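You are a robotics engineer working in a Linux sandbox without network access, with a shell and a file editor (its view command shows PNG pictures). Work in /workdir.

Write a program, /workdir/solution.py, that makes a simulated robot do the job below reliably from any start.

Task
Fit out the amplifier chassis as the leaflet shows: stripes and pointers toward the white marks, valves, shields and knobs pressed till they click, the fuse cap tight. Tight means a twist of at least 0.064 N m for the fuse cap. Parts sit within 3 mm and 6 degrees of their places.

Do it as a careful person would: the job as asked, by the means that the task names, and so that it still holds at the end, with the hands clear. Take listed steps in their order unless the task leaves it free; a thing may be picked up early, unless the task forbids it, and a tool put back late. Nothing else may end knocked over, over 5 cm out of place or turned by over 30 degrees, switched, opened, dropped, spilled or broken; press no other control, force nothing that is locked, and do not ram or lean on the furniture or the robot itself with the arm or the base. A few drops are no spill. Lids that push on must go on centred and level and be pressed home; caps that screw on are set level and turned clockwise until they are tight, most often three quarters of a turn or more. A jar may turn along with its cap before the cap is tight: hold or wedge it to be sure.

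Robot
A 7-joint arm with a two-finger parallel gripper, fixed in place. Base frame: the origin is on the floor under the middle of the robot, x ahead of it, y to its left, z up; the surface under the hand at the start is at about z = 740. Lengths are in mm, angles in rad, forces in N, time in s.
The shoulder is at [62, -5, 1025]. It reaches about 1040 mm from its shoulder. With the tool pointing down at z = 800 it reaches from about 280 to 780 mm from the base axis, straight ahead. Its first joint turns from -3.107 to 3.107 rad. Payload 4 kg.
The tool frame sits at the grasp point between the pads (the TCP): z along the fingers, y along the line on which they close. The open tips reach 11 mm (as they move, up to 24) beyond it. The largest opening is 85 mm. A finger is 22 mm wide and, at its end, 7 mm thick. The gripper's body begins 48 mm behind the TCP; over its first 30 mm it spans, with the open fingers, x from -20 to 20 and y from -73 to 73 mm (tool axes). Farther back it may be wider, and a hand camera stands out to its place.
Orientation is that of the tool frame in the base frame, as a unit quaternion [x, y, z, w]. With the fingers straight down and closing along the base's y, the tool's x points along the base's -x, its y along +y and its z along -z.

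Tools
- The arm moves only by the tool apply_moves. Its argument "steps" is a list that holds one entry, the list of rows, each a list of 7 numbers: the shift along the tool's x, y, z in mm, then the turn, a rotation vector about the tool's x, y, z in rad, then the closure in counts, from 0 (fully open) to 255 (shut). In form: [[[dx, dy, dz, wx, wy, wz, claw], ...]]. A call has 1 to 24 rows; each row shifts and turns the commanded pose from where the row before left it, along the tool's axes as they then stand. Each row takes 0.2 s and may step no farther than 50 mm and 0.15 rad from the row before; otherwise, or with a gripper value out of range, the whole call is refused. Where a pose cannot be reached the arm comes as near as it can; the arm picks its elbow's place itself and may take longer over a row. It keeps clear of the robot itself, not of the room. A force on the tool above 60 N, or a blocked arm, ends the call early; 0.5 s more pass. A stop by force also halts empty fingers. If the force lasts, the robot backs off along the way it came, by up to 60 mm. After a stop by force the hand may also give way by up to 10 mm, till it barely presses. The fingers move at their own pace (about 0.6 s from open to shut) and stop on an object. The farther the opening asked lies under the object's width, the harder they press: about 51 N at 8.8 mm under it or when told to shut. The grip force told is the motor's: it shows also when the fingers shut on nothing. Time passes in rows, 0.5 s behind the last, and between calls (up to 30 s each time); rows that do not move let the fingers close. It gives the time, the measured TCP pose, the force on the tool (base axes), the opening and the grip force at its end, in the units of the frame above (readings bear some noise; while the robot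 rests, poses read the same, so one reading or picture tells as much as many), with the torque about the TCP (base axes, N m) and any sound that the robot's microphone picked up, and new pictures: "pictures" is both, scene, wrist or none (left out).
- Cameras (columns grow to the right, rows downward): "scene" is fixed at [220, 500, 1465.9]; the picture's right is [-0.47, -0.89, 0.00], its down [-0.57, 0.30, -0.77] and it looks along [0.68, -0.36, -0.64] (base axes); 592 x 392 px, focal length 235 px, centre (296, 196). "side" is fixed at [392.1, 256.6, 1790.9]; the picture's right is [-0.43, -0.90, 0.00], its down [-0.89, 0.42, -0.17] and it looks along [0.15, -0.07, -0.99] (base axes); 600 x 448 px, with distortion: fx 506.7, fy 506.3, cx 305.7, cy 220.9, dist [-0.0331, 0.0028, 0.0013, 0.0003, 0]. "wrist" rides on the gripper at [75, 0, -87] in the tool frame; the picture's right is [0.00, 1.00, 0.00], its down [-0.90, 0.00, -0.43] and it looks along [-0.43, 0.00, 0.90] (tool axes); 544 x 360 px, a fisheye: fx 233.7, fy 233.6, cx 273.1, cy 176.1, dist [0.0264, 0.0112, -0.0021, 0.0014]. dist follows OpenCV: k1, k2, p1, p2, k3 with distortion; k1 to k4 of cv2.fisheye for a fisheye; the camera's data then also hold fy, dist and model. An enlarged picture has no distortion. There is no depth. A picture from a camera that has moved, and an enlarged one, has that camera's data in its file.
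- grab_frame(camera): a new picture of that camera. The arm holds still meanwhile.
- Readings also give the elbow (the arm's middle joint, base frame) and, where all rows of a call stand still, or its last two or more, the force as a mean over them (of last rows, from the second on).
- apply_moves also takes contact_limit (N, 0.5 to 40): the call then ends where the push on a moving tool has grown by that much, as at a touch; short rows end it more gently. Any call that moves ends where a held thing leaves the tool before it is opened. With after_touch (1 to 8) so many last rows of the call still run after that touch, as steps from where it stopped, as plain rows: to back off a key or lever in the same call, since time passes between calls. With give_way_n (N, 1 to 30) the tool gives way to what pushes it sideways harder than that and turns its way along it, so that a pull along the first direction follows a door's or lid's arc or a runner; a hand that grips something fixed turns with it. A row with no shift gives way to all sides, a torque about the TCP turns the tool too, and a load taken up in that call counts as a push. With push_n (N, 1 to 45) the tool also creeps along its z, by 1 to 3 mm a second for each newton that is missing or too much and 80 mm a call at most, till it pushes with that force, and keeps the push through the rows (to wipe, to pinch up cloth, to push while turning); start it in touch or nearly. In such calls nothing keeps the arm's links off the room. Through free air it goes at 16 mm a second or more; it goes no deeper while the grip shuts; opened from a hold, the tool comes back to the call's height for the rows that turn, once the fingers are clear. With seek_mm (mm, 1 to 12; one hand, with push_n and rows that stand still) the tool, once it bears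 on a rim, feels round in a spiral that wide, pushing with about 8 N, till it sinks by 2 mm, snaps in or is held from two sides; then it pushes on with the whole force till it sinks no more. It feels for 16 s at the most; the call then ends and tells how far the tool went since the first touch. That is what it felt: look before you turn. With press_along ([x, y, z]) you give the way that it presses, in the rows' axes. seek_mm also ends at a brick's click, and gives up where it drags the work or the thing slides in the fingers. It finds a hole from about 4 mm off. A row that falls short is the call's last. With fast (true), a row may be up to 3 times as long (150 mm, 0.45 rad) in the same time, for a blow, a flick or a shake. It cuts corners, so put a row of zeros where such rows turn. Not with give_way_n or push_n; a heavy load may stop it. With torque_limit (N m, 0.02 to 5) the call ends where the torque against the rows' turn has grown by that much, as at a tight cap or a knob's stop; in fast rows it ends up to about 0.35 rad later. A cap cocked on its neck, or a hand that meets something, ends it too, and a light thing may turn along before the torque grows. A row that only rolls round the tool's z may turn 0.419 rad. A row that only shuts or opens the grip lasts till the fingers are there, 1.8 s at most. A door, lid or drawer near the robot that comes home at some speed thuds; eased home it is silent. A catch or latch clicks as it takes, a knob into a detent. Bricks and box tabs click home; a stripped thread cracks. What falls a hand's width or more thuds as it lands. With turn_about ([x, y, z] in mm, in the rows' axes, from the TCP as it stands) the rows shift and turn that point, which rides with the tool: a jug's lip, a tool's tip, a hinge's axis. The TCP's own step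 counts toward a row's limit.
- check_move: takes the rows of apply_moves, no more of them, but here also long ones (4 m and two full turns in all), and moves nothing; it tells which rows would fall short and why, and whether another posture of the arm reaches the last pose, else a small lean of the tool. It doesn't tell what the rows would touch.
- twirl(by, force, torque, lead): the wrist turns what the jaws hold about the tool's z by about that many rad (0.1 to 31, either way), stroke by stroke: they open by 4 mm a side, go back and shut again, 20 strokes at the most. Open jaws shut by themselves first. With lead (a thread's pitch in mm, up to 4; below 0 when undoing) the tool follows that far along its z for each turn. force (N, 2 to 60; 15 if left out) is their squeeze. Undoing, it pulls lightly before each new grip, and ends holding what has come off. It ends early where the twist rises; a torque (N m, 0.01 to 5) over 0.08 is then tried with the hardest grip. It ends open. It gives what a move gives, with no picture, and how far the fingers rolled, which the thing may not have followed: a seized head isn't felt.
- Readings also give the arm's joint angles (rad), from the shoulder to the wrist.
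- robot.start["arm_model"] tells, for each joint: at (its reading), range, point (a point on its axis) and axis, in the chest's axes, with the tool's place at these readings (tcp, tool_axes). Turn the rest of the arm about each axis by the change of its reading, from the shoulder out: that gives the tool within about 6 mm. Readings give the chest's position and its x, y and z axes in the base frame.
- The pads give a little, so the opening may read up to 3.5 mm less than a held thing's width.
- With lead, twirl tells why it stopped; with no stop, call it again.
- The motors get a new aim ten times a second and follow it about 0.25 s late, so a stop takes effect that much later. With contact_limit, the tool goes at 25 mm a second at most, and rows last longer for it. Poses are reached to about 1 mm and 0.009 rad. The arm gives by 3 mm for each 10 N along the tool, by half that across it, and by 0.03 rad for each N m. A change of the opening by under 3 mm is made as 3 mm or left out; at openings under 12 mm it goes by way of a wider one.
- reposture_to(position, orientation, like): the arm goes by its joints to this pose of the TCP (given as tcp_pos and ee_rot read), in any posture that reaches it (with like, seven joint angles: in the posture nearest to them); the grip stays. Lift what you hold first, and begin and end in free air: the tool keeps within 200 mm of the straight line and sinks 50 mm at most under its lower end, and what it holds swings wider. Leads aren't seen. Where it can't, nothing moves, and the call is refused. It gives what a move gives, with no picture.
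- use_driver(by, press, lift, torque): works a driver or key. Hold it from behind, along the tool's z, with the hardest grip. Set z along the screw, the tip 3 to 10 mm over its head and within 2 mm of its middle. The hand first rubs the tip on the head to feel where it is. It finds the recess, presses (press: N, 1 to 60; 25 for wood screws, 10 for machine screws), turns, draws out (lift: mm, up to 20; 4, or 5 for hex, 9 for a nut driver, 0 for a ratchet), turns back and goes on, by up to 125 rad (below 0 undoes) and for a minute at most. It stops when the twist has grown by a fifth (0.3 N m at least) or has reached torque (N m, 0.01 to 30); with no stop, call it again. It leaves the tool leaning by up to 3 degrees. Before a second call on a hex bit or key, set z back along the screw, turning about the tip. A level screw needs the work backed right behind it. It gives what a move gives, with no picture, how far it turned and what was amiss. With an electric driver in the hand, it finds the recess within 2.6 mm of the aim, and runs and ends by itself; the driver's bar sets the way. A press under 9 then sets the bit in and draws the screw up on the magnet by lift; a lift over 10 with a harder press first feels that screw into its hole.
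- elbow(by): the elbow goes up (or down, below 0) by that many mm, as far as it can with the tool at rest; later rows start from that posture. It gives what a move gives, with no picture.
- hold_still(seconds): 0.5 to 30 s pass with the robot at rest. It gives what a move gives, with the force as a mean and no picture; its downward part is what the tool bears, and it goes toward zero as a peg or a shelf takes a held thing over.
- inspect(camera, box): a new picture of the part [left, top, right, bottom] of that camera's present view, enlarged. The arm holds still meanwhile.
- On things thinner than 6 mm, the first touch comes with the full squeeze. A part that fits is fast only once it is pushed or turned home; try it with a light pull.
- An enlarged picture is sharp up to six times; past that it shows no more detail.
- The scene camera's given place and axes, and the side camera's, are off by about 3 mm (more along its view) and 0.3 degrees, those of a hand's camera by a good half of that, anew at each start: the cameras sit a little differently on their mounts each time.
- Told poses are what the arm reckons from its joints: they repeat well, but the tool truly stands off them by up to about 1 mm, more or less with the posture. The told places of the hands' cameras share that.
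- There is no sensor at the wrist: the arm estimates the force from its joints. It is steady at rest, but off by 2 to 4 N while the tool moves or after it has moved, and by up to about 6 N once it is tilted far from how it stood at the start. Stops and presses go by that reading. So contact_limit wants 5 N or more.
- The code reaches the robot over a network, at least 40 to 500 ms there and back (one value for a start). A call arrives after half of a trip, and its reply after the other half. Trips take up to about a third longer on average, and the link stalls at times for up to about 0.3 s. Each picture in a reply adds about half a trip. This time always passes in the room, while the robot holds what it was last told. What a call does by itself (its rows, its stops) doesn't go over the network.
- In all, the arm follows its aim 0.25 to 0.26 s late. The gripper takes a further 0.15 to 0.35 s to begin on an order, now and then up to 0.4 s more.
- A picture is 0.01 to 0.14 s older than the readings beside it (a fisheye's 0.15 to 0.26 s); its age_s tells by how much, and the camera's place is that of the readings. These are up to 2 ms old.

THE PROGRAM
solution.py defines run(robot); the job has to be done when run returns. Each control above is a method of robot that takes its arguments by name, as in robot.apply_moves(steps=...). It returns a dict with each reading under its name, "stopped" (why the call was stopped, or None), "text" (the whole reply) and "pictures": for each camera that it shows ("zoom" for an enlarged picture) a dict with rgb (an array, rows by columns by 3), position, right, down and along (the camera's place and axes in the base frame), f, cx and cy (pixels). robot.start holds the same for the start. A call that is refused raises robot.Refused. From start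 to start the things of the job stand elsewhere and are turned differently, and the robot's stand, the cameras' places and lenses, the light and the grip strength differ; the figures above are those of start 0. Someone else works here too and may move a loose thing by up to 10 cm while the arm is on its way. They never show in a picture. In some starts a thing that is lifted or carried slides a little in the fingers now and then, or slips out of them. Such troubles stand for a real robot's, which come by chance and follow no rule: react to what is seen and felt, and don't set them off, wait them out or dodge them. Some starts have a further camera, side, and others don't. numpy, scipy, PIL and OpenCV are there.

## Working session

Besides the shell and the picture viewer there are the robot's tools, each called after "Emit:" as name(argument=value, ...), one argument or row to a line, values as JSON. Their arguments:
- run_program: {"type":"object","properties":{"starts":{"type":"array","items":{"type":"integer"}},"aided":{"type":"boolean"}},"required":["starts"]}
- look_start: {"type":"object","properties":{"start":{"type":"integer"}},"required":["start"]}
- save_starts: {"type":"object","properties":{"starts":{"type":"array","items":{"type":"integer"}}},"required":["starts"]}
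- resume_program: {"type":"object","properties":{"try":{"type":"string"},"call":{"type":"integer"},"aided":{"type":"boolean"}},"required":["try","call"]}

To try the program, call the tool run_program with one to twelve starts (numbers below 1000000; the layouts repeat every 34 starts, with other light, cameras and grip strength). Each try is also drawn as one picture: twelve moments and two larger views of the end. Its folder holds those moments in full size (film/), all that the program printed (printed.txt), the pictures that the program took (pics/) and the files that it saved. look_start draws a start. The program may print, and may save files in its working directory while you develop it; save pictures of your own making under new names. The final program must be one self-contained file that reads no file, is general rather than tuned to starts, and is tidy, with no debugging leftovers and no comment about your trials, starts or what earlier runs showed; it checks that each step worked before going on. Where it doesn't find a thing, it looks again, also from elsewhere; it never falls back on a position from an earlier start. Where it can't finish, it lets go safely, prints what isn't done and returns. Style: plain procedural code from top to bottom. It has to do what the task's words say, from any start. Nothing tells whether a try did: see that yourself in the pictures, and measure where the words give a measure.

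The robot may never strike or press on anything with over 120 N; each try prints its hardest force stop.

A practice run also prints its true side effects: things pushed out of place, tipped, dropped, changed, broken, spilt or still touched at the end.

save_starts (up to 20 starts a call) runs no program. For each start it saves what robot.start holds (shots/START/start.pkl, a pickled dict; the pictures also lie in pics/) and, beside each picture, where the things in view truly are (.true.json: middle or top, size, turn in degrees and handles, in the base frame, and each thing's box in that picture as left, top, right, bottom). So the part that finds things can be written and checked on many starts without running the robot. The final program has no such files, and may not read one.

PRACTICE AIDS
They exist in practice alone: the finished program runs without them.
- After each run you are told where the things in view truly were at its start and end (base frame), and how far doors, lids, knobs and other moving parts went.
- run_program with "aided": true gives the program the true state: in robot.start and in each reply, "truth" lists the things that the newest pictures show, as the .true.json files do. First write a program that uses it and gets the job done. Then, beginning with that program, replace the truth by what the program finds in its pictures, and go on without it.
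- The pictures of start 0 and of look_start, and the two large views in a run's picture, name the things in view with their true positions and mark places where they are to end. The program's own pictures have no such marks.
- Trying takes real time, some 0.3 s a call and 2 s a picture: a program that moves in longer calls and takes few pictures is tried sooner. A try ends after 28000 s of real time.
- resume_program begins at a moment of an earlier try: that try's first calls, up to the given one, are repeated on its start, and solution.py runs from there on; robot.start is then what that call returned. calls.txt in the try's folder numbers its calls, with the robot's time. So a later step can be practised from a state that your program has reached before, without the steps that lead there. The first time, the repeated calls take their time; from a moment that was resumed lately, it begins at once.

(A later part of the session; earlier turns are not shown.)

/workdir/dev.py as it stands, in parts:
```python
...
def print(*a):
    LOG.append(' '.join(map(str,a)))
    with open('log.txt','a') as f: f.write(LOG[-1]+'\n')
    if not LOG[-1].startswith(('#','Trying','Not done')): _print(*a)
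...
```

```bash
cd /workdir; sed -n 1,24p solution.py; echo ...; sed -n 515,562p solution.py; echo ...; sed -n 1968,2018p solution.py; echo ...; sed -n 2132,2212p solution.py; sed -n 530,598p runs/040_start314/calls.txt | tr '\n' ';' | cut -c1-2500; ls runs | tail -30; grep -rl "twist" runs/*/printed.txt | head
```

```text
"""Fits out the amplifier chassis: big valves, small valves, shields, fuse, fuse cap, knobs.

The things are found by fitting models of their edges and colours to pictures from the hand's camera. Each part is
then grasped (and put down and grasped anew if it lies the wrong way), measured in the hand, and pressed into its
seat till it clicks. The cap is screwed on till it is tight. A step that fails is tried again after a new look.

Lengths are in mm, angles in rad, forces in N. A pose is a 4x4 matrix. A part's frame has its origin under its foot,
z along its axis, and its stripe or pointer toward -y, which is also where the chassis has its white marks.
"""
import cv2
import numpy as np
from scipy import ndimage, optimize
from scipy.spatial.transform import Rotation

X, Y, Z = np.eye(3)
DEG = np.pi / 180
state = {}  # all that is known of the robot and the things; see begin()


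class Trouble(Exception):
    """A step didn't go as planned."""


# ---------------------------------------------------------------- poses
...
# ---------------------------------------------------------------- moving

def take_in(reply):
    """Keeps the readings of a reply."""
    state['reply'] = reply
    state['heard'] += str(reply.get('heard', ''))
    state['tool'] = pose(reply['tcp_pos'], Rotation.from_quat(reply['ee_rot']).as_matrix()) @ pose(state['hand_fix'])
    return reply


def counts(width):
    """The closure that gives this opening."""
    return float(np.interp(-width, [-85.1, -64.0, -41.7, -21.6, 0], [0, 65, 130, 190, 255]))


def send(rows, **options):
    rows = [[float(v) for v in row] + [round(counts(state['opening']))] for row in rows]
    return take_in(state['robot'].apply_moves(steps=[rows], **options))


def move(target, step=30.0, swing=0.12, **options):
    """Goes along a straight line, in rows of the given length."""
    start = state['tool']
    way = target[:3, 3] - start[:3, 3]
    twist = Rotation.from_matrix(start[:3, :3].T @ target[:3, :3]).as_rotvec()
    n = max(1, int(np.ceil(max(np.linalg.norm(way) / step, np.linalg.norm(twist) / swing))))
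    rows = [[*(start[:3, :3] @ turn(twist * i / n)).T @ way / n, *twist / n] for i in range(n)]
    for first in range(0, n, 24):
        reply = send(rows[first:first + 24], **options)
        if reply['stopped']:
            break
    return reply


def set_fingers(width):
    state['opening'] = width
    return send([[0] * 6])


def joints_now():
    return np.array(state['reply']['joint angles'])


def joints_like(tools, joints):
    """The joint angles, and their slack, for tool poses near a posture."""
    return arm_joints(tools.reshape(-1, 4, 4), joints[2], np.sign(joints[5]))


...


def press_from_above(seat):
    """Presses a part that sits loosely in its seat with the shut finger tips."""
    part = seat['part']
    tools, merit = (array[0] for array in tip_poses(carry(part['pose'], LENGTH[part['kind']] * Z)[None], 0.0))
    gaps = hand_room(shifted(tools, -3 * Z), 0, scene_solids(*[other['part'] for other in state['seats'] if other['at'] == seat['at']]))
    merit = np.where(gaps > 1, merit + 0.2 * gaps + best_joints(tools, scene_solids(), 30)[1], -np.inf)
    if not np.isfinite(merit.max()):
        return
    tool = tools[np.argmax(merit)]
    set_fingers(0)
    go_near(tool, 0, 30)
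    settle(shifted(tool, 6 * Z))
    state['heard'] = ''
    if move(shifted(tool, -9 * Z), step=2, contact_limit=7)['stopped']:
        seat['done'] = press(tool[2, 3] - 10, np.inf, 48, 48)
    withdraw(0, 30)


def screw_upright(part, hold):
    """Screws the cap down with the wrist. Tells whether it came tight; a cap that binds early is undone again."""
    reach_for(part, hold, 18.3)
    rolled = 0.0
    for _ in range(3):
        reply = take_in(state['robot'].twirl(by=14, force=20, torque=0.1, lead=1.5))
        rolled += reply.get('fingers rolled', 0)
        if reply['stopped']:
            break
    if rolled < 4:
        take_in(state['robot'].twirl(by=-rolled - 1, force=20, lead=-1.5))
    return 'twist' in str(reply['stopped']) and rolled >= 4


def screw_aslant(part, hold, stroke):
    """Swings the leaning hand round the cap, stroke by stroke, in a light grip that slips on a tight cap. Tells whether it got that far."""
    axis = carry(reach_for(part, hold, 18.3), middle_of('cap'))
    start, rolled, rows = state['tool'], 0.0, int(np.ceil(stroke / 0.07))
    row = -stroke / rows * np.r_[1.5 / (2 * np.pi) * start[2, :3], start[2, :3]]
    for _ in range(int(24 / stroke)):
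        set_fingers(14)
        send([row] * rows, turn_about=axis.tolist(), torque_limit=0.45)
        rolled += Rotation.from_matrix(start[:3, :3].T @ state['tool'][:3, :3]).magnitude()
        set_fingers(30)
        if rolled > 16:
            return True
        move(shifted(start, -min(1.5 * rolled / (2 * np.pi), 3) * Z))
        settle(shifted(start, -min(1.5 * rolled / (2 * np.pi), 3) * Z))
    return False


...
def free_the_hand():
    """Lays down whatever the hand holds, as gently as it can, and raises the hand."""
    part = state['held']
    if part is not None:
        for spot in free_spots(state['tool'][:3, 3], 3):
            options = pose(spot, ROLLS[:, None] @ spin(np.arange(-90, 91, 15) * DEG, X) @ state['tool'][:3, :3]).reshape(-1, 4, 4)
            options = shifted(options, -(carry(options @ state['grip'], skin(part['kind']))[..., 2].min(1) - spot[2])[:, None] * Z)
            tilt = abs((options @ state['grip'])[:, 2, 2])
            merit = best_joints(options, scene_solids(), 40, joints_now())[1] - 6 * np.minimum(tilt, np.sqrt(np.maximum(1 - tilt ** 2, 0)))
            merit[hand_room(options, min(state['hold width'] + 8, 85), scene_solids()) < 1] = -np.inf
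            if np.isfinite(merit.max()):
                try:
                    go_near(options[np.argmax(merit)], 0, 30)
                    break
                except Trouble:
                    pass
    if state['held'] is not None:
        move(shifted(state['tool'], -250 * Z), step=5, contact_limit=7)
        let_go(state['tool'] @ state['grip'])
        examine(part)
    withdraw(0, 0)


# ---------------------------------------------------------------- the job

# the leaflet's steps, and what has to be in place under a part before it goes on
STEPS = (('rectifier', 'power'), ('preamp',), ('shield',), ('fuse',), ('cap',), ('knob',))
UNDER = {'shield': 'preamp', 'cap': 'fuse'}


def begin(robot):
    """Sets up what is known at the start."""
    seats = [dict(kind=kind, at=at, part=None, done=False) for kind, places in (
        ('rectifier', BIG_SOCKETS[2:]), ('power', BIG_SOCKETS[:2]), ('preamp', SMALL_SOCKETS), ('shield', SMALL_SOCKETS),
        ('fuse', [HOLDER]), ('cap', [HOLDER]), ('knob', SHAFTS)) for at in places]
    parts = [dict(kind=seat['kind'], pose=None, seat=None, hunts=0, mishaps=0, moves=0, misses=[]) for seat in seats]
    fixtures = {name: dict(kind=name, pose=None) for name in FIXTURES}
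    state.clear()
    state.update(fixtures, robot=robot, seats=seats, parts=parts, things=list(fixtures.values()) + parts, cloths=[], held=None,
                 opening=85, heard='', table=TABLE, headroom=290, lens=robot.start['pictures']['wrist'], eye_fix=np.eye(4),
                 hand_fix=np.zeros(3), aspects={}, grasps={}, dice=np.random.default_rng(0))
    state['hold width'], state['busy with'] = 0, parts[0]
    take_in(robot.start)
    state['shoulder'] = np.array(robot.start['chest position']) + robot.start['arm_model']['point'][0][0] * X
    state['eye'] = inverse(state['tool']) @ camera_pose(state['lens'])


def open_seats(kinds):
    """The seats for these kinds of part that are still to be filled and have all that goes under them."""
    waiting = [seat for seat in state['seats'] if not seat['done']]
    return [seat for seat in waiting if seat['kind'] in kinds
            and not any(other['at'] == seat['at'] and other['kind'] == UNDER.get(seat['kind']) for other in waiting)]


def work():
    """Takes the leaflet's steps in their order. After a mishap of any kind the hand is freed and the step is planned anew."""
    for kinds in STEPS:
        for _ in range(30):
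            if not open_seats(kinds):
                break
            try:
                free_the_hand()
                if not advance(open_seats(kinds)):
                    break
            except Exception as trouble:
                print('Trying again: %s.' % trouble)
                state['busy with']['mishaps'] += 1


def run(robot):
    begin(robot)
    try:
        survey()
        work()
    except (Trouble, robot.Refused) as trouble:
        print('Stopping: %s.' % trouble)
    free_the_hand()
    for seat in state['seats']:
        if not seat['done']:
            print('Not done: the %s at %s on the chassis.' % (seat['kind'], seat['at']))
530 989.2 s apply_moves;531 993.3 s reposture_to;532 993.4 s inspect;533 994.5 s apply_moves;534 996.4 s apply_moves;535 997.4 s apply_moves;536 998.2 s apply_moves;537 999.0 s apply_moves;538 1055.3 s twirl;539 1056.6 s apply_moves;540 1058.0 s apply_moves;541 1058.9 s apply_moves;542 1061.7 s apply_moves;543 1062.9 s reposture_to;544 1068.6 s reposture_to;545 1074.2 s reposture_to;546 1074.3 s inspect;547 1075.5 s apply_moves;548 1077.3 s apply_moves;549 1078.3 s apply_moves;550 1079.2 s apply_moves;551 1080.0 s apply_moves;552 1081.2 s apply_moves;553 1082.4 s apply_moves;554 1090.6 s reposture_to;555 1092.2 s reposture_to;556 1092.3 s inspect;557 1092.7 s inspect;558 1094.2 s apply_moves;559 1095.2 s apply_moves;560 1096.0 s apply_moves;561 1098.9 s apply_moves;562 1100.1 s apply_moves;563 1101.3 s apply_moves;564 1102.5 s apply_moves;565 1103.7 s apply_moves;566 1104.9 s apply_moves;567 1106.3 s apply_moves;568 1107.4 s apply_moves;569 1108.2 s apply_moves;570 1109.8 s apply_moves;571 1111.1 s reposture_to;572 1118.5 s reposture_to;573 1119.7 s reposture_to;574 1119.8 s inspect;575 1120.9 s apply_moves;576 1122.9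 s apply_moves;577 1123.9 s apply_moves;578 1124.7 s apply_moves;579 1125.5 s apply_moves;580 1126.7 s apply_moves;581 1128.0 s apply_moves;582 1129.7 s reposture_to;583 1137.5 s reposture_to;584 1139.1 s reposture_to;585 1139.2 s inspect;586 1139.7 s inspect;587 1141.3 s apply_moves;588 1142.3 s apply_moves;589 1143.1 s apply_moves;590 1145.8 s apply_moves;591 1147.0 s apply_moves;592 1148.2 s apply_moves;593 1149.4 s apply_moves;594 1150.6 s apply_moves;595 1151.9 s apply_moves;596 1153.3 s apply_moves;597 1154.5 s apply_moves;598 1155.4 s apply_moves;
037_start245
037_start257
037_start263
037_start282
037_start287
037_start292
038_start287
038_start290
038_start292
038_start294
038_start295
038_start296
038_start297
038_start298
039_start299
039_start300
039_start301
039_start302
039_start303
039_start304
039_start305
039_start306
040_start307
040_start308
040_start309
040_start310
040_start311
040_start312
040_start313
040_start314
runs/014_start17/printed.txt
```

```bash
cd /workdir; grep -i "twist" runs/014_start17/printed.txt | cut -c1-600 | head -5
cat > measure_twist.py <<'EOF'
import numpy as np
from scipy.spatial.transform import Rotation


def run(robot):
    reply = robot.twirl(by=14, force=20, torque=0.1, lead=1.5)
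    print(reply['text'])
    print('--- twist read while turning the cap on in small steps')
    robot.apply_moves(steps=[[[0, 0, 0, 0, 0, 0, 255]]])
    reply = robot.hold_still(seconds=1)
    zero, first = np.array(reply['ft_torque']), Rotation.from_quat(reply['ee_rot'])
    print('gripped', reply['gripper_width'], reply['grasp_force'], zero)
    for _ in range(8):
        reply = robot.apply_moves(steps=[[[0, 0, 0, 0, 0, 0.02, 255]] + [[0, 0, 0, 0, 0, 0, 255]] * 4])
        rolled = (first.inv() * Rotation.from_quat(reply['ee_rot'])).as_rotvec()[2]
        twist = (np.array(reply['ft_torque']) - zero)[2]
        print('rolled %.3f rad, twist %.3f N m' % (rolled, twist), reply['ft_torque'], reply['stopped'], reply.get('heard'))
        if abs(twist) > 0.16:
            break
    robot.apply_moves(steps=[[[0, 0, 0, 0, 0, 0, 160]]])
    robot.apply_moves(steps=[[[0, 0, -20, 0, 0, 0, 160]] * 3])
EOF
cp measure_twist.py solution.py
```

```text
twirl t 256.3 [538.3, -39.8, 839.2] F [-0.5, 0.4, 0.5] w 28.4 the twist at the wrist rose to the torque asked for ['fingers rolled: 0.367', 'strokes: 2', 'stopped: the twist at the wrist rose to the torque asked for'] ['mean force', 'fingers rolled', 'strokes']
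```

Emit:
resume_program(
  try="040_start314",
  call=537,
)

```text
start 314: the program ran to its end; ended at 1071 s after 12 calls; force stops 0; side effects: none; picture: runs/041_start314/film.png
truly, at the start (base frame, mm): amplifier chassis middle [573.0, 105.0, 789.0], turned -91.0 degrees; cartridge fuse middle [531.0, -148.0, 764.0], turned -94.0 degrees; power valve middle [610.0, 342.0, 793.0], turned -90.0 degrees; power valve middle [678.0, 408.0, 793.0], turned -90.0 degrees; rectifier valve middle [678.0, 342.0, 800.0], turned -90.0 degrees; preamp valve middle [610.0, 408.0, 783.0], turned -90.0 degrees; valve shield middle [682.0, -114.0, 759.0], turned 86.0 degrees; preamp valve middle [542.0, 408.0, 783.0], turned -90.0 degrees; valve shield middle [619.0, -109.0, 759.0], turned 86.0 degrees; preamp valve middle [542.0, 342.0, 783.0], turned -90.0 degrees; valve shield middle [703.0, -361.0, 754.0], turned 133.0 degrees; pointer knob middle [695.0, -169.0, 758.0], turned 39.0 degrees; pointer knob middle [706.0, -226.0, 758.0], turned 44.0 degrees; fuse cap middle [563.0, -122.0, 757.0], turned 180.0 degrees; valve rack middle [610.0, 375.0, 750.0], turned -90.0 degrees
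truly, at the end (base frame, mm): amplifier chassis middle [573.0, 105.0, 789.0], turned -91.0 degrees; cartridge fuse middle [534.0, -37.0, 802.0], turned -90.0 degrees; power valve middle [615.0, 106.0, 831.0], turned -92.0 degrees; power valve middle [617.0, 167.0, 831.0], turned -91.0 degrees; rectifier valve middle [613.0, 43.0, 839.0], turned -91.0 degrees; preamp valve middle [539.0, 130.0, 818.0], turned 164.0 degrees; valve shield middle [540.0, 186.0, 819.0], turned 161.0 degrees; preamp valve middle [541.0, 242.0, 818.0], turned 164.0 degrees; valve shield middle [539.0, 130.0, 819.0], turned -106.0 degrees; preamp valve middle [540.0, 186.0, 818.0], turned -94.0 degrees; valve shield middle [541.0, 242.0, 819.0], turned 29.0 degrees; pointer knob middle [695.0, -169.0, 758.0], turned 39.0 degrees; pointer knob middle [706.0, -226.0, 758.0], turned 44.0 degrees; fuse cap middle [534.0, -37.0, 813.0], turned 135.0 degrees; shield board middle [609.0, -187.0, 749.0], turned -94.0 degrees; amplifier leaflet middle [847.0, 71.0, 873.0], turned -91.0 degrees
time_s: 1055.0
tcp_pos: [534.3, -37.2, 831.8]
ee_rot: [0.825, -0.564, 0.004, -0.005]
ft_force: [0.7, 0.5, -1.6]
mean force: [0.66, 0.36, -1.6]
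ft_torque: [0.04, 0.07, -0.02]
gripper_width: 27.5
grasp_force: 0.2
joint angles: [0.175, 0.654, 0.396, 1.731, -0.335, 0.812, -0.82]
elbow: [315.0, 39.1, 1356.9]
chest position: [-0.1, 0.0, 1024.8]
chest axes: [[1.0, 0.0, 0.0], [0.0, 1.0, 0.0], [0.0, 0.0, 1.0]]
fingers rolled: 12.497
strokes: 6
stopped: the twist at the wrist rose to the torque asked for
--- twist read while turning the cap on in small steps
gripped 18.9 43.4 [ 0.04  0.12 -0.02]
rolled 0.014 rad, twist 0.100 N m [0.1, 0.06, 0.08] None None
rolled 0.037 rad, twist 0.110 N m [0.13, 0.12, 0.09] None None
rolled 0.053 rad, twist 0.120 N m [0.19, 0.1, 0.1] None None
rolled 0.079 rad, twist 0.080 N m [0.17, 0.03, 0.06] None None
rolled 0.093 rad, twist 0.160 N m [0.13, 0.1, 0.14] None None
rolled 0.119 rad, twist 0.140 N m [0.01, 0.31, 0.12] None None
rolled 0.140 rad, twist 0.180 N m [0.11, 0.09, 0.16] None None
```

```bash
cd /workdir; cp final_039.py solution.py; md5sum solution.py
```

```text
7161d49db8c8182b8a2af3a01bc3d9f5  solution.py
```

```bash
cd /workdir; sed -n 683,714p solution.py; sed -n 1899,1968p solution.py; grep -n "^LENGTH\|^ENTERED\|^STEADY\|^DECK\|^PRESS\|^FORCE" -A1 solution.py; for s in 299 300 301 302 303 304 305 306; do echo == $s; cat runs/039_start$s/printed.txt; done; ls runs/040_start313/film | head -30; ls runs/040_start313/pics | grep -v "zoom\|wrist" | head
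```

```text
def press(floor, entered, light, full):
    """Pushes straight down, harder and harder, till something clicks or the tool is at the floor; then eases off.

    The light force isn't exceeded by much above the height at which a part has entered its seat, nor the full force below it.
    """
    start, aim, force = state['tool'], np.zeros(6), 12
    for _ in range(20):
        before, borne, astray = state['tool'][2, 3], state['reply']['ft_force'][2], np.linalg.norm((state['tool'] - start)[:2, 3])
        if 'snap' in state['heard'] or before < floor or borne > (full if before < entered else light) or astray > 3.5 or force > 85:
            force = 0
        step = np.r_[0, 0, before - start[2, 3], 0, 0, 0] - give_of(joints_now(), force * Z) - aim
        aim += step
        if send([(step.reshape(2, 3) @ start[:3, :3]).ravel() / 3] * 3)['stopped'] or not force:
            break
        force += 8 * (state['tool'][2, 3] > before - 1.5)
    return 'snap' in state['heard']


def settle(target):
    """Goes to a pose as exactly as the arm can, ready to stop at a touch."""
    for _ in range(3):
        if np.linalg.norm(state['tool'][:3, 3] - target[:3, 3]) < 0.35 or move(target, step=5, contact_limit=9)['stopped']:
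            break
    check_hold()


# ---------------------------------------------------------------- taking pictures

# the ways from which the hand's camera may look at a thing
WAYS = np.array([Z] + [np.sin(polar) * heading(bearing + 3 * polar) + np.cos(polar) * Z
                       for polar, bearing in grid(np.array([16, 31, 45, 58]) * DEG, np.arange(12) * 30 * DEG)])

def lower_into(tool, kind):
    """Lowers the held part till it touches, in legs that each make good the error of the one before."""
    for height in sorted({ENTRY[kind] + 15, ENTRY[kind] + 8, ENTRY[kind] + 3, min(ENTRY[kind], 14) + 3}, reverse=True):
        if state['tool'][2, 3] > tool[2, 3] + height and move(shifted(tool, height * Z), step=5, contact_limit=9)['stopped']:
            return
    move(shifted(tool, -2 * (kind != 'fuse') * Z), step=2.2, contact_limit=7)


def feel_into(tool, place, width):
    """Lets the held part feel round for the way into its place; then eases off and sets the hand straight."""
    down = (-state['tool'][2, :3]).tolist()
    send([[0] * 6], push_n=10, seek_mm=width, press_along=down)
    send([[0] * 6] * 4, push_n=2, press_along=down)
    move(shifted(tool, (state['tool'] @ state['grip'] - place)[:3, 3]), contact_limit=9)
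    for _ in range(2):
        sideways = np.array(state['reply']['ft_force']) * (1, 1, 0)
        if np.linalg.norm(sideways) > 5:
            send([(give_of(joints_now(), 0.7 * sideways).reshape(2, 3) @ state['tool'][:3, :3]).ravel()])


def enter(place, kind, attempt):
    """Lowers the held part into its place and presses it home, feeling round for the way in. Tells whether it surely went in."""
    state['heard'] = ''
    tool = tool_for(place, kind not in KEYED)
    nudges = (1.3 + 0.65 * attempt) * heading((np.array([0, 3, 1, 4, 2, 5]) + attempt / 2) * 60 * DEG)
    for nudge in [np.zeros(3), *nudges][:7 if kind in STRIPED else 1]:
        if nudge.any():
            move(shifted(state['tool'], 4 * Z))
            move(shifted(tool, nudge + (ENTRY[kind] + 9) * Z))
        lower_into(shifted(tool, nudge), kind)
        on_rim = kind == 'cap' or foot_height(place) > ENTERED[kind]  # a cap stands almost as low on the rim as on its seat
        if on_rim and kind not in STRIPED and (attempt or kind in UNPRESSED):
            feel_into(tool, place, max(4, 1 + 2 * attempt))
        check_hold()
        sank = abs(foot_height(place)) < STEADY[kind] and np.linalg.norm((state['tool'] @ state['grip'] - place)[:2, 3]) < 5
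        if kind in UNPRESSED:
            break
        forces = (12, 40) if kind in STRIPED else (19, 28 if kind in VALVES else 48)
        if press(tool[2, 3] - 5, tool[2, 3] + ENTERED[kind], *forces) or foot_height(place) < ENTERED[kind]:
            break
    return sank or 'snap' in state['heard']


def install(seat, place):
    """Takes the held part to its seat and leaves it there, pressed home if the grip allows."""
    part, kind, hold = state['held'], seat['kind'], inverse(seat_pose(seat)) @ place
    for attempt in range(3):
        if not attempt or place is None:
            go_near(seat_pose(seat) @ hold @ inverse(state['grip']), 0, ENTRY[kind] + 20)
        measure_grip(1.15 if attempt and kind not in UNPRESSED else 1.4)
        if kind in STRIPED and not part['marked']:
            raise Trouble('the stripe of the %s valve is out of sight' % kind)
        place = sight_seat(seat)
        if place is None:
            relocate(state['chassis'])
            continue
        inside = enter(place, kind, attempt)
        if not inside and kind not in UNPRESSED:
            part['marked'] = False
            measure_grip(1.15)
            off = inverse(place) @ state['tool'] @ state['grip']
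            highest = STEADY[kind] if attempt < 2 else ENTERED[kind]
            inside = -8 < off[2, 3] < highest and np.hypot(off[0, 3], off[1, 3]) < 2.8 and off[2, 2] > 0.99
        if inside:
            let_go(place)
            part['seat'], seat['part'], seat['done'] = seat, part, 'snap' in state['heard']
            return
        withdraw(0, ENTRY[kind] + 15)
    raise Trouble('the %s would not go into its seat' % kind)

103:LENGTH = dict(rectifier=103, power=88, preamp=61, shield=65, fuse=32, cap=18, knob=20)
104-
--
1523:ENTERED = dict(rectifier=8.2, power=8.2, preamp=4.3, shield=4.5, fuse=7, cap=3.5, knob=7)
1524:STEADY = dict(ENTERED, rectifier=4.5, power=4.5)
1525-# how far from upright a part's axis is when it lies on the table
== 299
Trying again: the shield is no longer where it was.
Trying again: the knob is no longer where it was.
Trying again: the knob is no longer where it was.
== 300
== 301
== 302
== 303
Trying again: the fingers did not close on the preamp as planned.
Trying again: the shield slipped out of the fingers.
Trying again: the fuse slipped out of the fingers.
Trying again: the fuse slipped out of the fingers.
Not done: the shield at (-136, -35) on the chassis.
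== 304
Trying again: the shield slipped out of the fingers.
Trying again: the shield slipped out of the fingers.
== 305
== 306
Trying again: the preamp is no longer where it was.
Trying again: the preamp is no longer where it was.
00_0s.png
01_54s.png
02_115s.png
03_172s.png
04_245s.png
05_391s.png
06_538s.png
07_828s.png
08_967s.png
09_1131s.png
10_1405s.png
11_1599s.png
000_scene.json
000_scene.png
000_side.json
000_side.png
```

```bash
cd /workdir; head -330 runs/040_start313/calls.txt | awk '{printf "%s:%s:%s ", $1,$2,substr($4,1,5)}' | fold -w 220
```

```text
1:2.4:apply 2:5.6:repos 3:5.6:inspe 4:10.5:repos 5:10.6:inspe 6:14.0:repos 7:14.1:inspe 8:16.4:repos 9:16.5:inspe 10:31.7:repos 11:31.7:inspe 12:32.1:inspe 13:32.2:inspe 14:37.9:repos 15:38.0:inspe 16:46.2:repos 17:54.1:
repos 18:54.2:inspe 19:57.6:repos 20:57.7:inspe 21:58.0:inspe 22:58.1:inspe 23:60.9:repos 24:61.0:inspe 25:66.8:repos 26:66.9:inspe 27:75.0:repos 28:75.1:inspe 29:75.4:inspe 30:75.5:inspe 31:79.3:repos 32:79.4:inspe 33:8
4.9:repos 34:85.0:inspe 35:87.9:repos 36:88.0:inspe 37:93.6:repos 38:93.6:inspe 39:98.1:repos 40:98.2:inspe 41:103.5:repos 42:103.6:inspe 43:106.4:repos 44:109.1:repos 45:110.2:repos 46:110.2:inspe 47:114.8:repos 48:114.
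9:inspe 49:117.7:repos 50:121.6:repos 51:121.7:inspe 52:128.8:repos 53:128.9:inspe 54:132.9:repos 55:136.8:repos 56:136.9:inspe 57:138.2:repos 58:141.7:repos 59:141.8:inspe 60:148.4:repos 61:148.5:inspe 62:150.0:repos 63
:156.9:repos 64:158.1:repos 65:158.2:inspe 66:159.5:repos 67:163.9:repos 68:164.0:inspe 69:171.5:repos 70:171.6:inspe 71:172.9:repos 72:179.0:repos 73:179.1:inspe 74:184.0:repos 75:184.1:inspe 76:188.8:repos 77:188.8:ins
pe 78:192.4:repos 79:195.8:repos 80:196.9:repos 81:196.9:inspe 82:198.2:repos 83:200.8:repos 84:203.4:repos 85:203.5:inspe 86:206.0:repos 87:206.0:inspe 88:207.4:repos 89:212.2:repos 90:212.3:inspe 91:213.9:repos 92:218.
6:repos 93:220.2:repos 94:220.2:inspe 95:226.5:repos 96:226.6:inspe 97:231.3:repos 98:235.7:repos 99:240.2:repos 100:244.7:repos 101:244.7:inspe 102:247.7:repos 103:247.8:inspe 104:252.4:repos 105:256.9:repos 106:261.4:r
epos 107:265.9:repos 108:266.0:inspe 109:270.7:repos 110:270.8:inspe 111:274.9:repos 112:278.6:repos 113:280.2:repos 114:280.3:inspe 115:284.6:repos 116:284.8:inspe 117:290.5:repos 118:290.6:inspe 119:294.6:repos 120:294
.7:inspe 121:299.3:repos 122:299.4:inspe 123:302.0:repos 124:302.0:inspe 125:303.7:repos 126:309.7:repos 127:309.8:inspe 128:311.1:repos 129:314.8:repos 130:314.8:inspe 131:322.2:repos 132:322.3:inspe 133:324.8:repos 134
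:327.1:repos 135:327.1:inspe 136:333.0:repos 137:333.1:inspe 138:339.0:repos 139:339.1:inspe 140:340.2:repos 141:348.7:repos 142:348.8:inspe 143:352.1:repos 144:352.1:inspe 145:356.1:repos 146:356.1:inspe 147:359.8:repos
 148:359.9:inspe 149:361.1:repos 150:363.7:repos 151:366.3:repos 152:370.6:repos 153:372.1:repos 154:372.2:inspe 155:380.8:repos 156:380.9:inspe 157:385.3:repos 158:385.4:inspe 159:388.8:repos 160:388.9:inspe 161:390.8:a
pply 162:393.0:apply 163:394.2:repos 164:399.9:repos 165:401.2:repos 166:401.2:inspe 167:403.3:apply 168:405.2:apply 169:406.1:apply 170:406.9:apply 171:407.7:apply 172:409.4:apply 173:410.6:apply 174:411.7:repos 175:414
.7:repos 176:414.8:inspe 177:415.1:inspe 178:416.6:apply 179:417.6:apply 180:418.5:apply 181:420.2:apply 182:421.4:apply 183:422.6:apply 184:423.7:apply 185:424.5:apply 186:425.2:apply 187:426.0:apply 188:427.0:apply 189
:428.9:apply 190:430.0:apply 191:431.2:apply 192:432.4:apply 193:433.1:apply 194:433.9:apply 195:434.7:apply 196:435.6:apply 197:437.3:apply 198:438.4:apply 199:439.6:apply 200:440.8:apply 201:441.5:apply 202:442.3:apply
 203:443.1:apply 204:443.9:apply 205:445.5:apply 206:446.7:apply 207:447.9:apply 208:449.0:apply 209:449.8:apply 210:450.6:apply 211:451.3:apply 212:452.3:apply 213:454.3:apply 214:455.5:apply 215:456.7:apply 216:457.8:a
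pply 217:458.8:apply 218:459.5:apply 219:460.3:apply 220:461.0:apply 221:462.8:apply 222:463.9:apply 223:465.1:apply 224:466.3:apply 225:466.4:inspe 226:467.6:apply 227:467.6:inspe 228:467.9:inspe 229:469.4:apply 230:470
.3:apply 231:471.1:apply 232:473.1:apply 233:474.2:apply 234:475.4:apply 235:476.6:apply 236:477.8:apply 237:478.9:apply 238:480.1:apply 239:481.3:apply 240:482.4:apply 241:483.6:apply 242:484.8:apply 243:486.2:apply 244
:487.2:apply 245:487.9:apply 246:491.1:apply 247:492.4:repos 248:495.5:repos 249:495.6:inspe 250:497.6:apply 251:499.4:apply 252:500.4:apply 253:501.2:apply 254:502.0:apply 255:503.1:apply 256:504.3:apply 257:505.6:repos
 258:508.9:repos 259:510.0:repos 260:510.1:inspe 261:510.4:inspe 262:511.6:apply 263:512.6:apply 264:513.6:apply 265:515.6:apply 266:516.8:apply 267:518.0:apply 268:519.1:apply 269:520.3:apply 270:521.6:apply 271:522.8:a
pply 272:524.2:apply 273:525.1:apply 274:525.9:apply 275:529.3:apply 276:530.6:repos 277:537.8:repos 278:545.0:repos 279:546.1:repos 280:547.0:apply 281:548.9:apply 282:549.9:apply 283:550.6:apply 284:551.4:apply 285:553
.2:apply 286:553.9:apply 287:555.3:apply 288:556.7:apply 289:557.5:apply 290:559.1:apply 291:560.3:repos 292:562.7:repos 293:562.8:inspe 294:567.0:repos 295:567.0:inspe 296:575.8:repos 297:575.9:inspe 298:580.7:repos 299
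:580.8:inspe 300:589.4:repos 301:589.5:inspe 302:594.4:repos 303:594.5:inspe 304:598.3:repos 305:599.4:repos 306:599.4:inspe 307:614.8:apply 308:616.5:repos 309:616.6:inspe 310:620.2:apply 311:622.1:apply 312:623.0:apply
 313:623.8:apply 314:624.7:apply 315:625.9:apply 316:628.1:apply 317:629.3:repos 318:635.2:repos 319:636.2:repos 320:636.3:inspe 321:638.0:apply 322:640.8:apply 323:642.0:apply 324:643.3:apply 325:644.1:apply 326:646.8:r
epos 327:646.9:inspe 328:648.1:repos 329:654.1:repos 330:654.1:inspe 
```

```bash
cd /workdir; cmp solution.py runs/040_start314/solution.py && cmp solution.py runs/039_start305/solution.py && echo "solution.py is the program that was tried"; python3 -c "import ast;ast.parse(open('solution.py').read());print('parses')"; grep -nE "\bopen\(|pickle|truth|np\.load|imread|imwrite|\.save|note\(" solution.py; grep -n "print(" solution.py
```

```text
solution.py is the program that was tried
parses
2197:                print('Trying again: %s.' % trouble)
2207:        print('Stopping: %s.' % trouble)
2211:            print('Not done: the %s at %s on the chassis.' % (seat['kind'], seat['at']))
```

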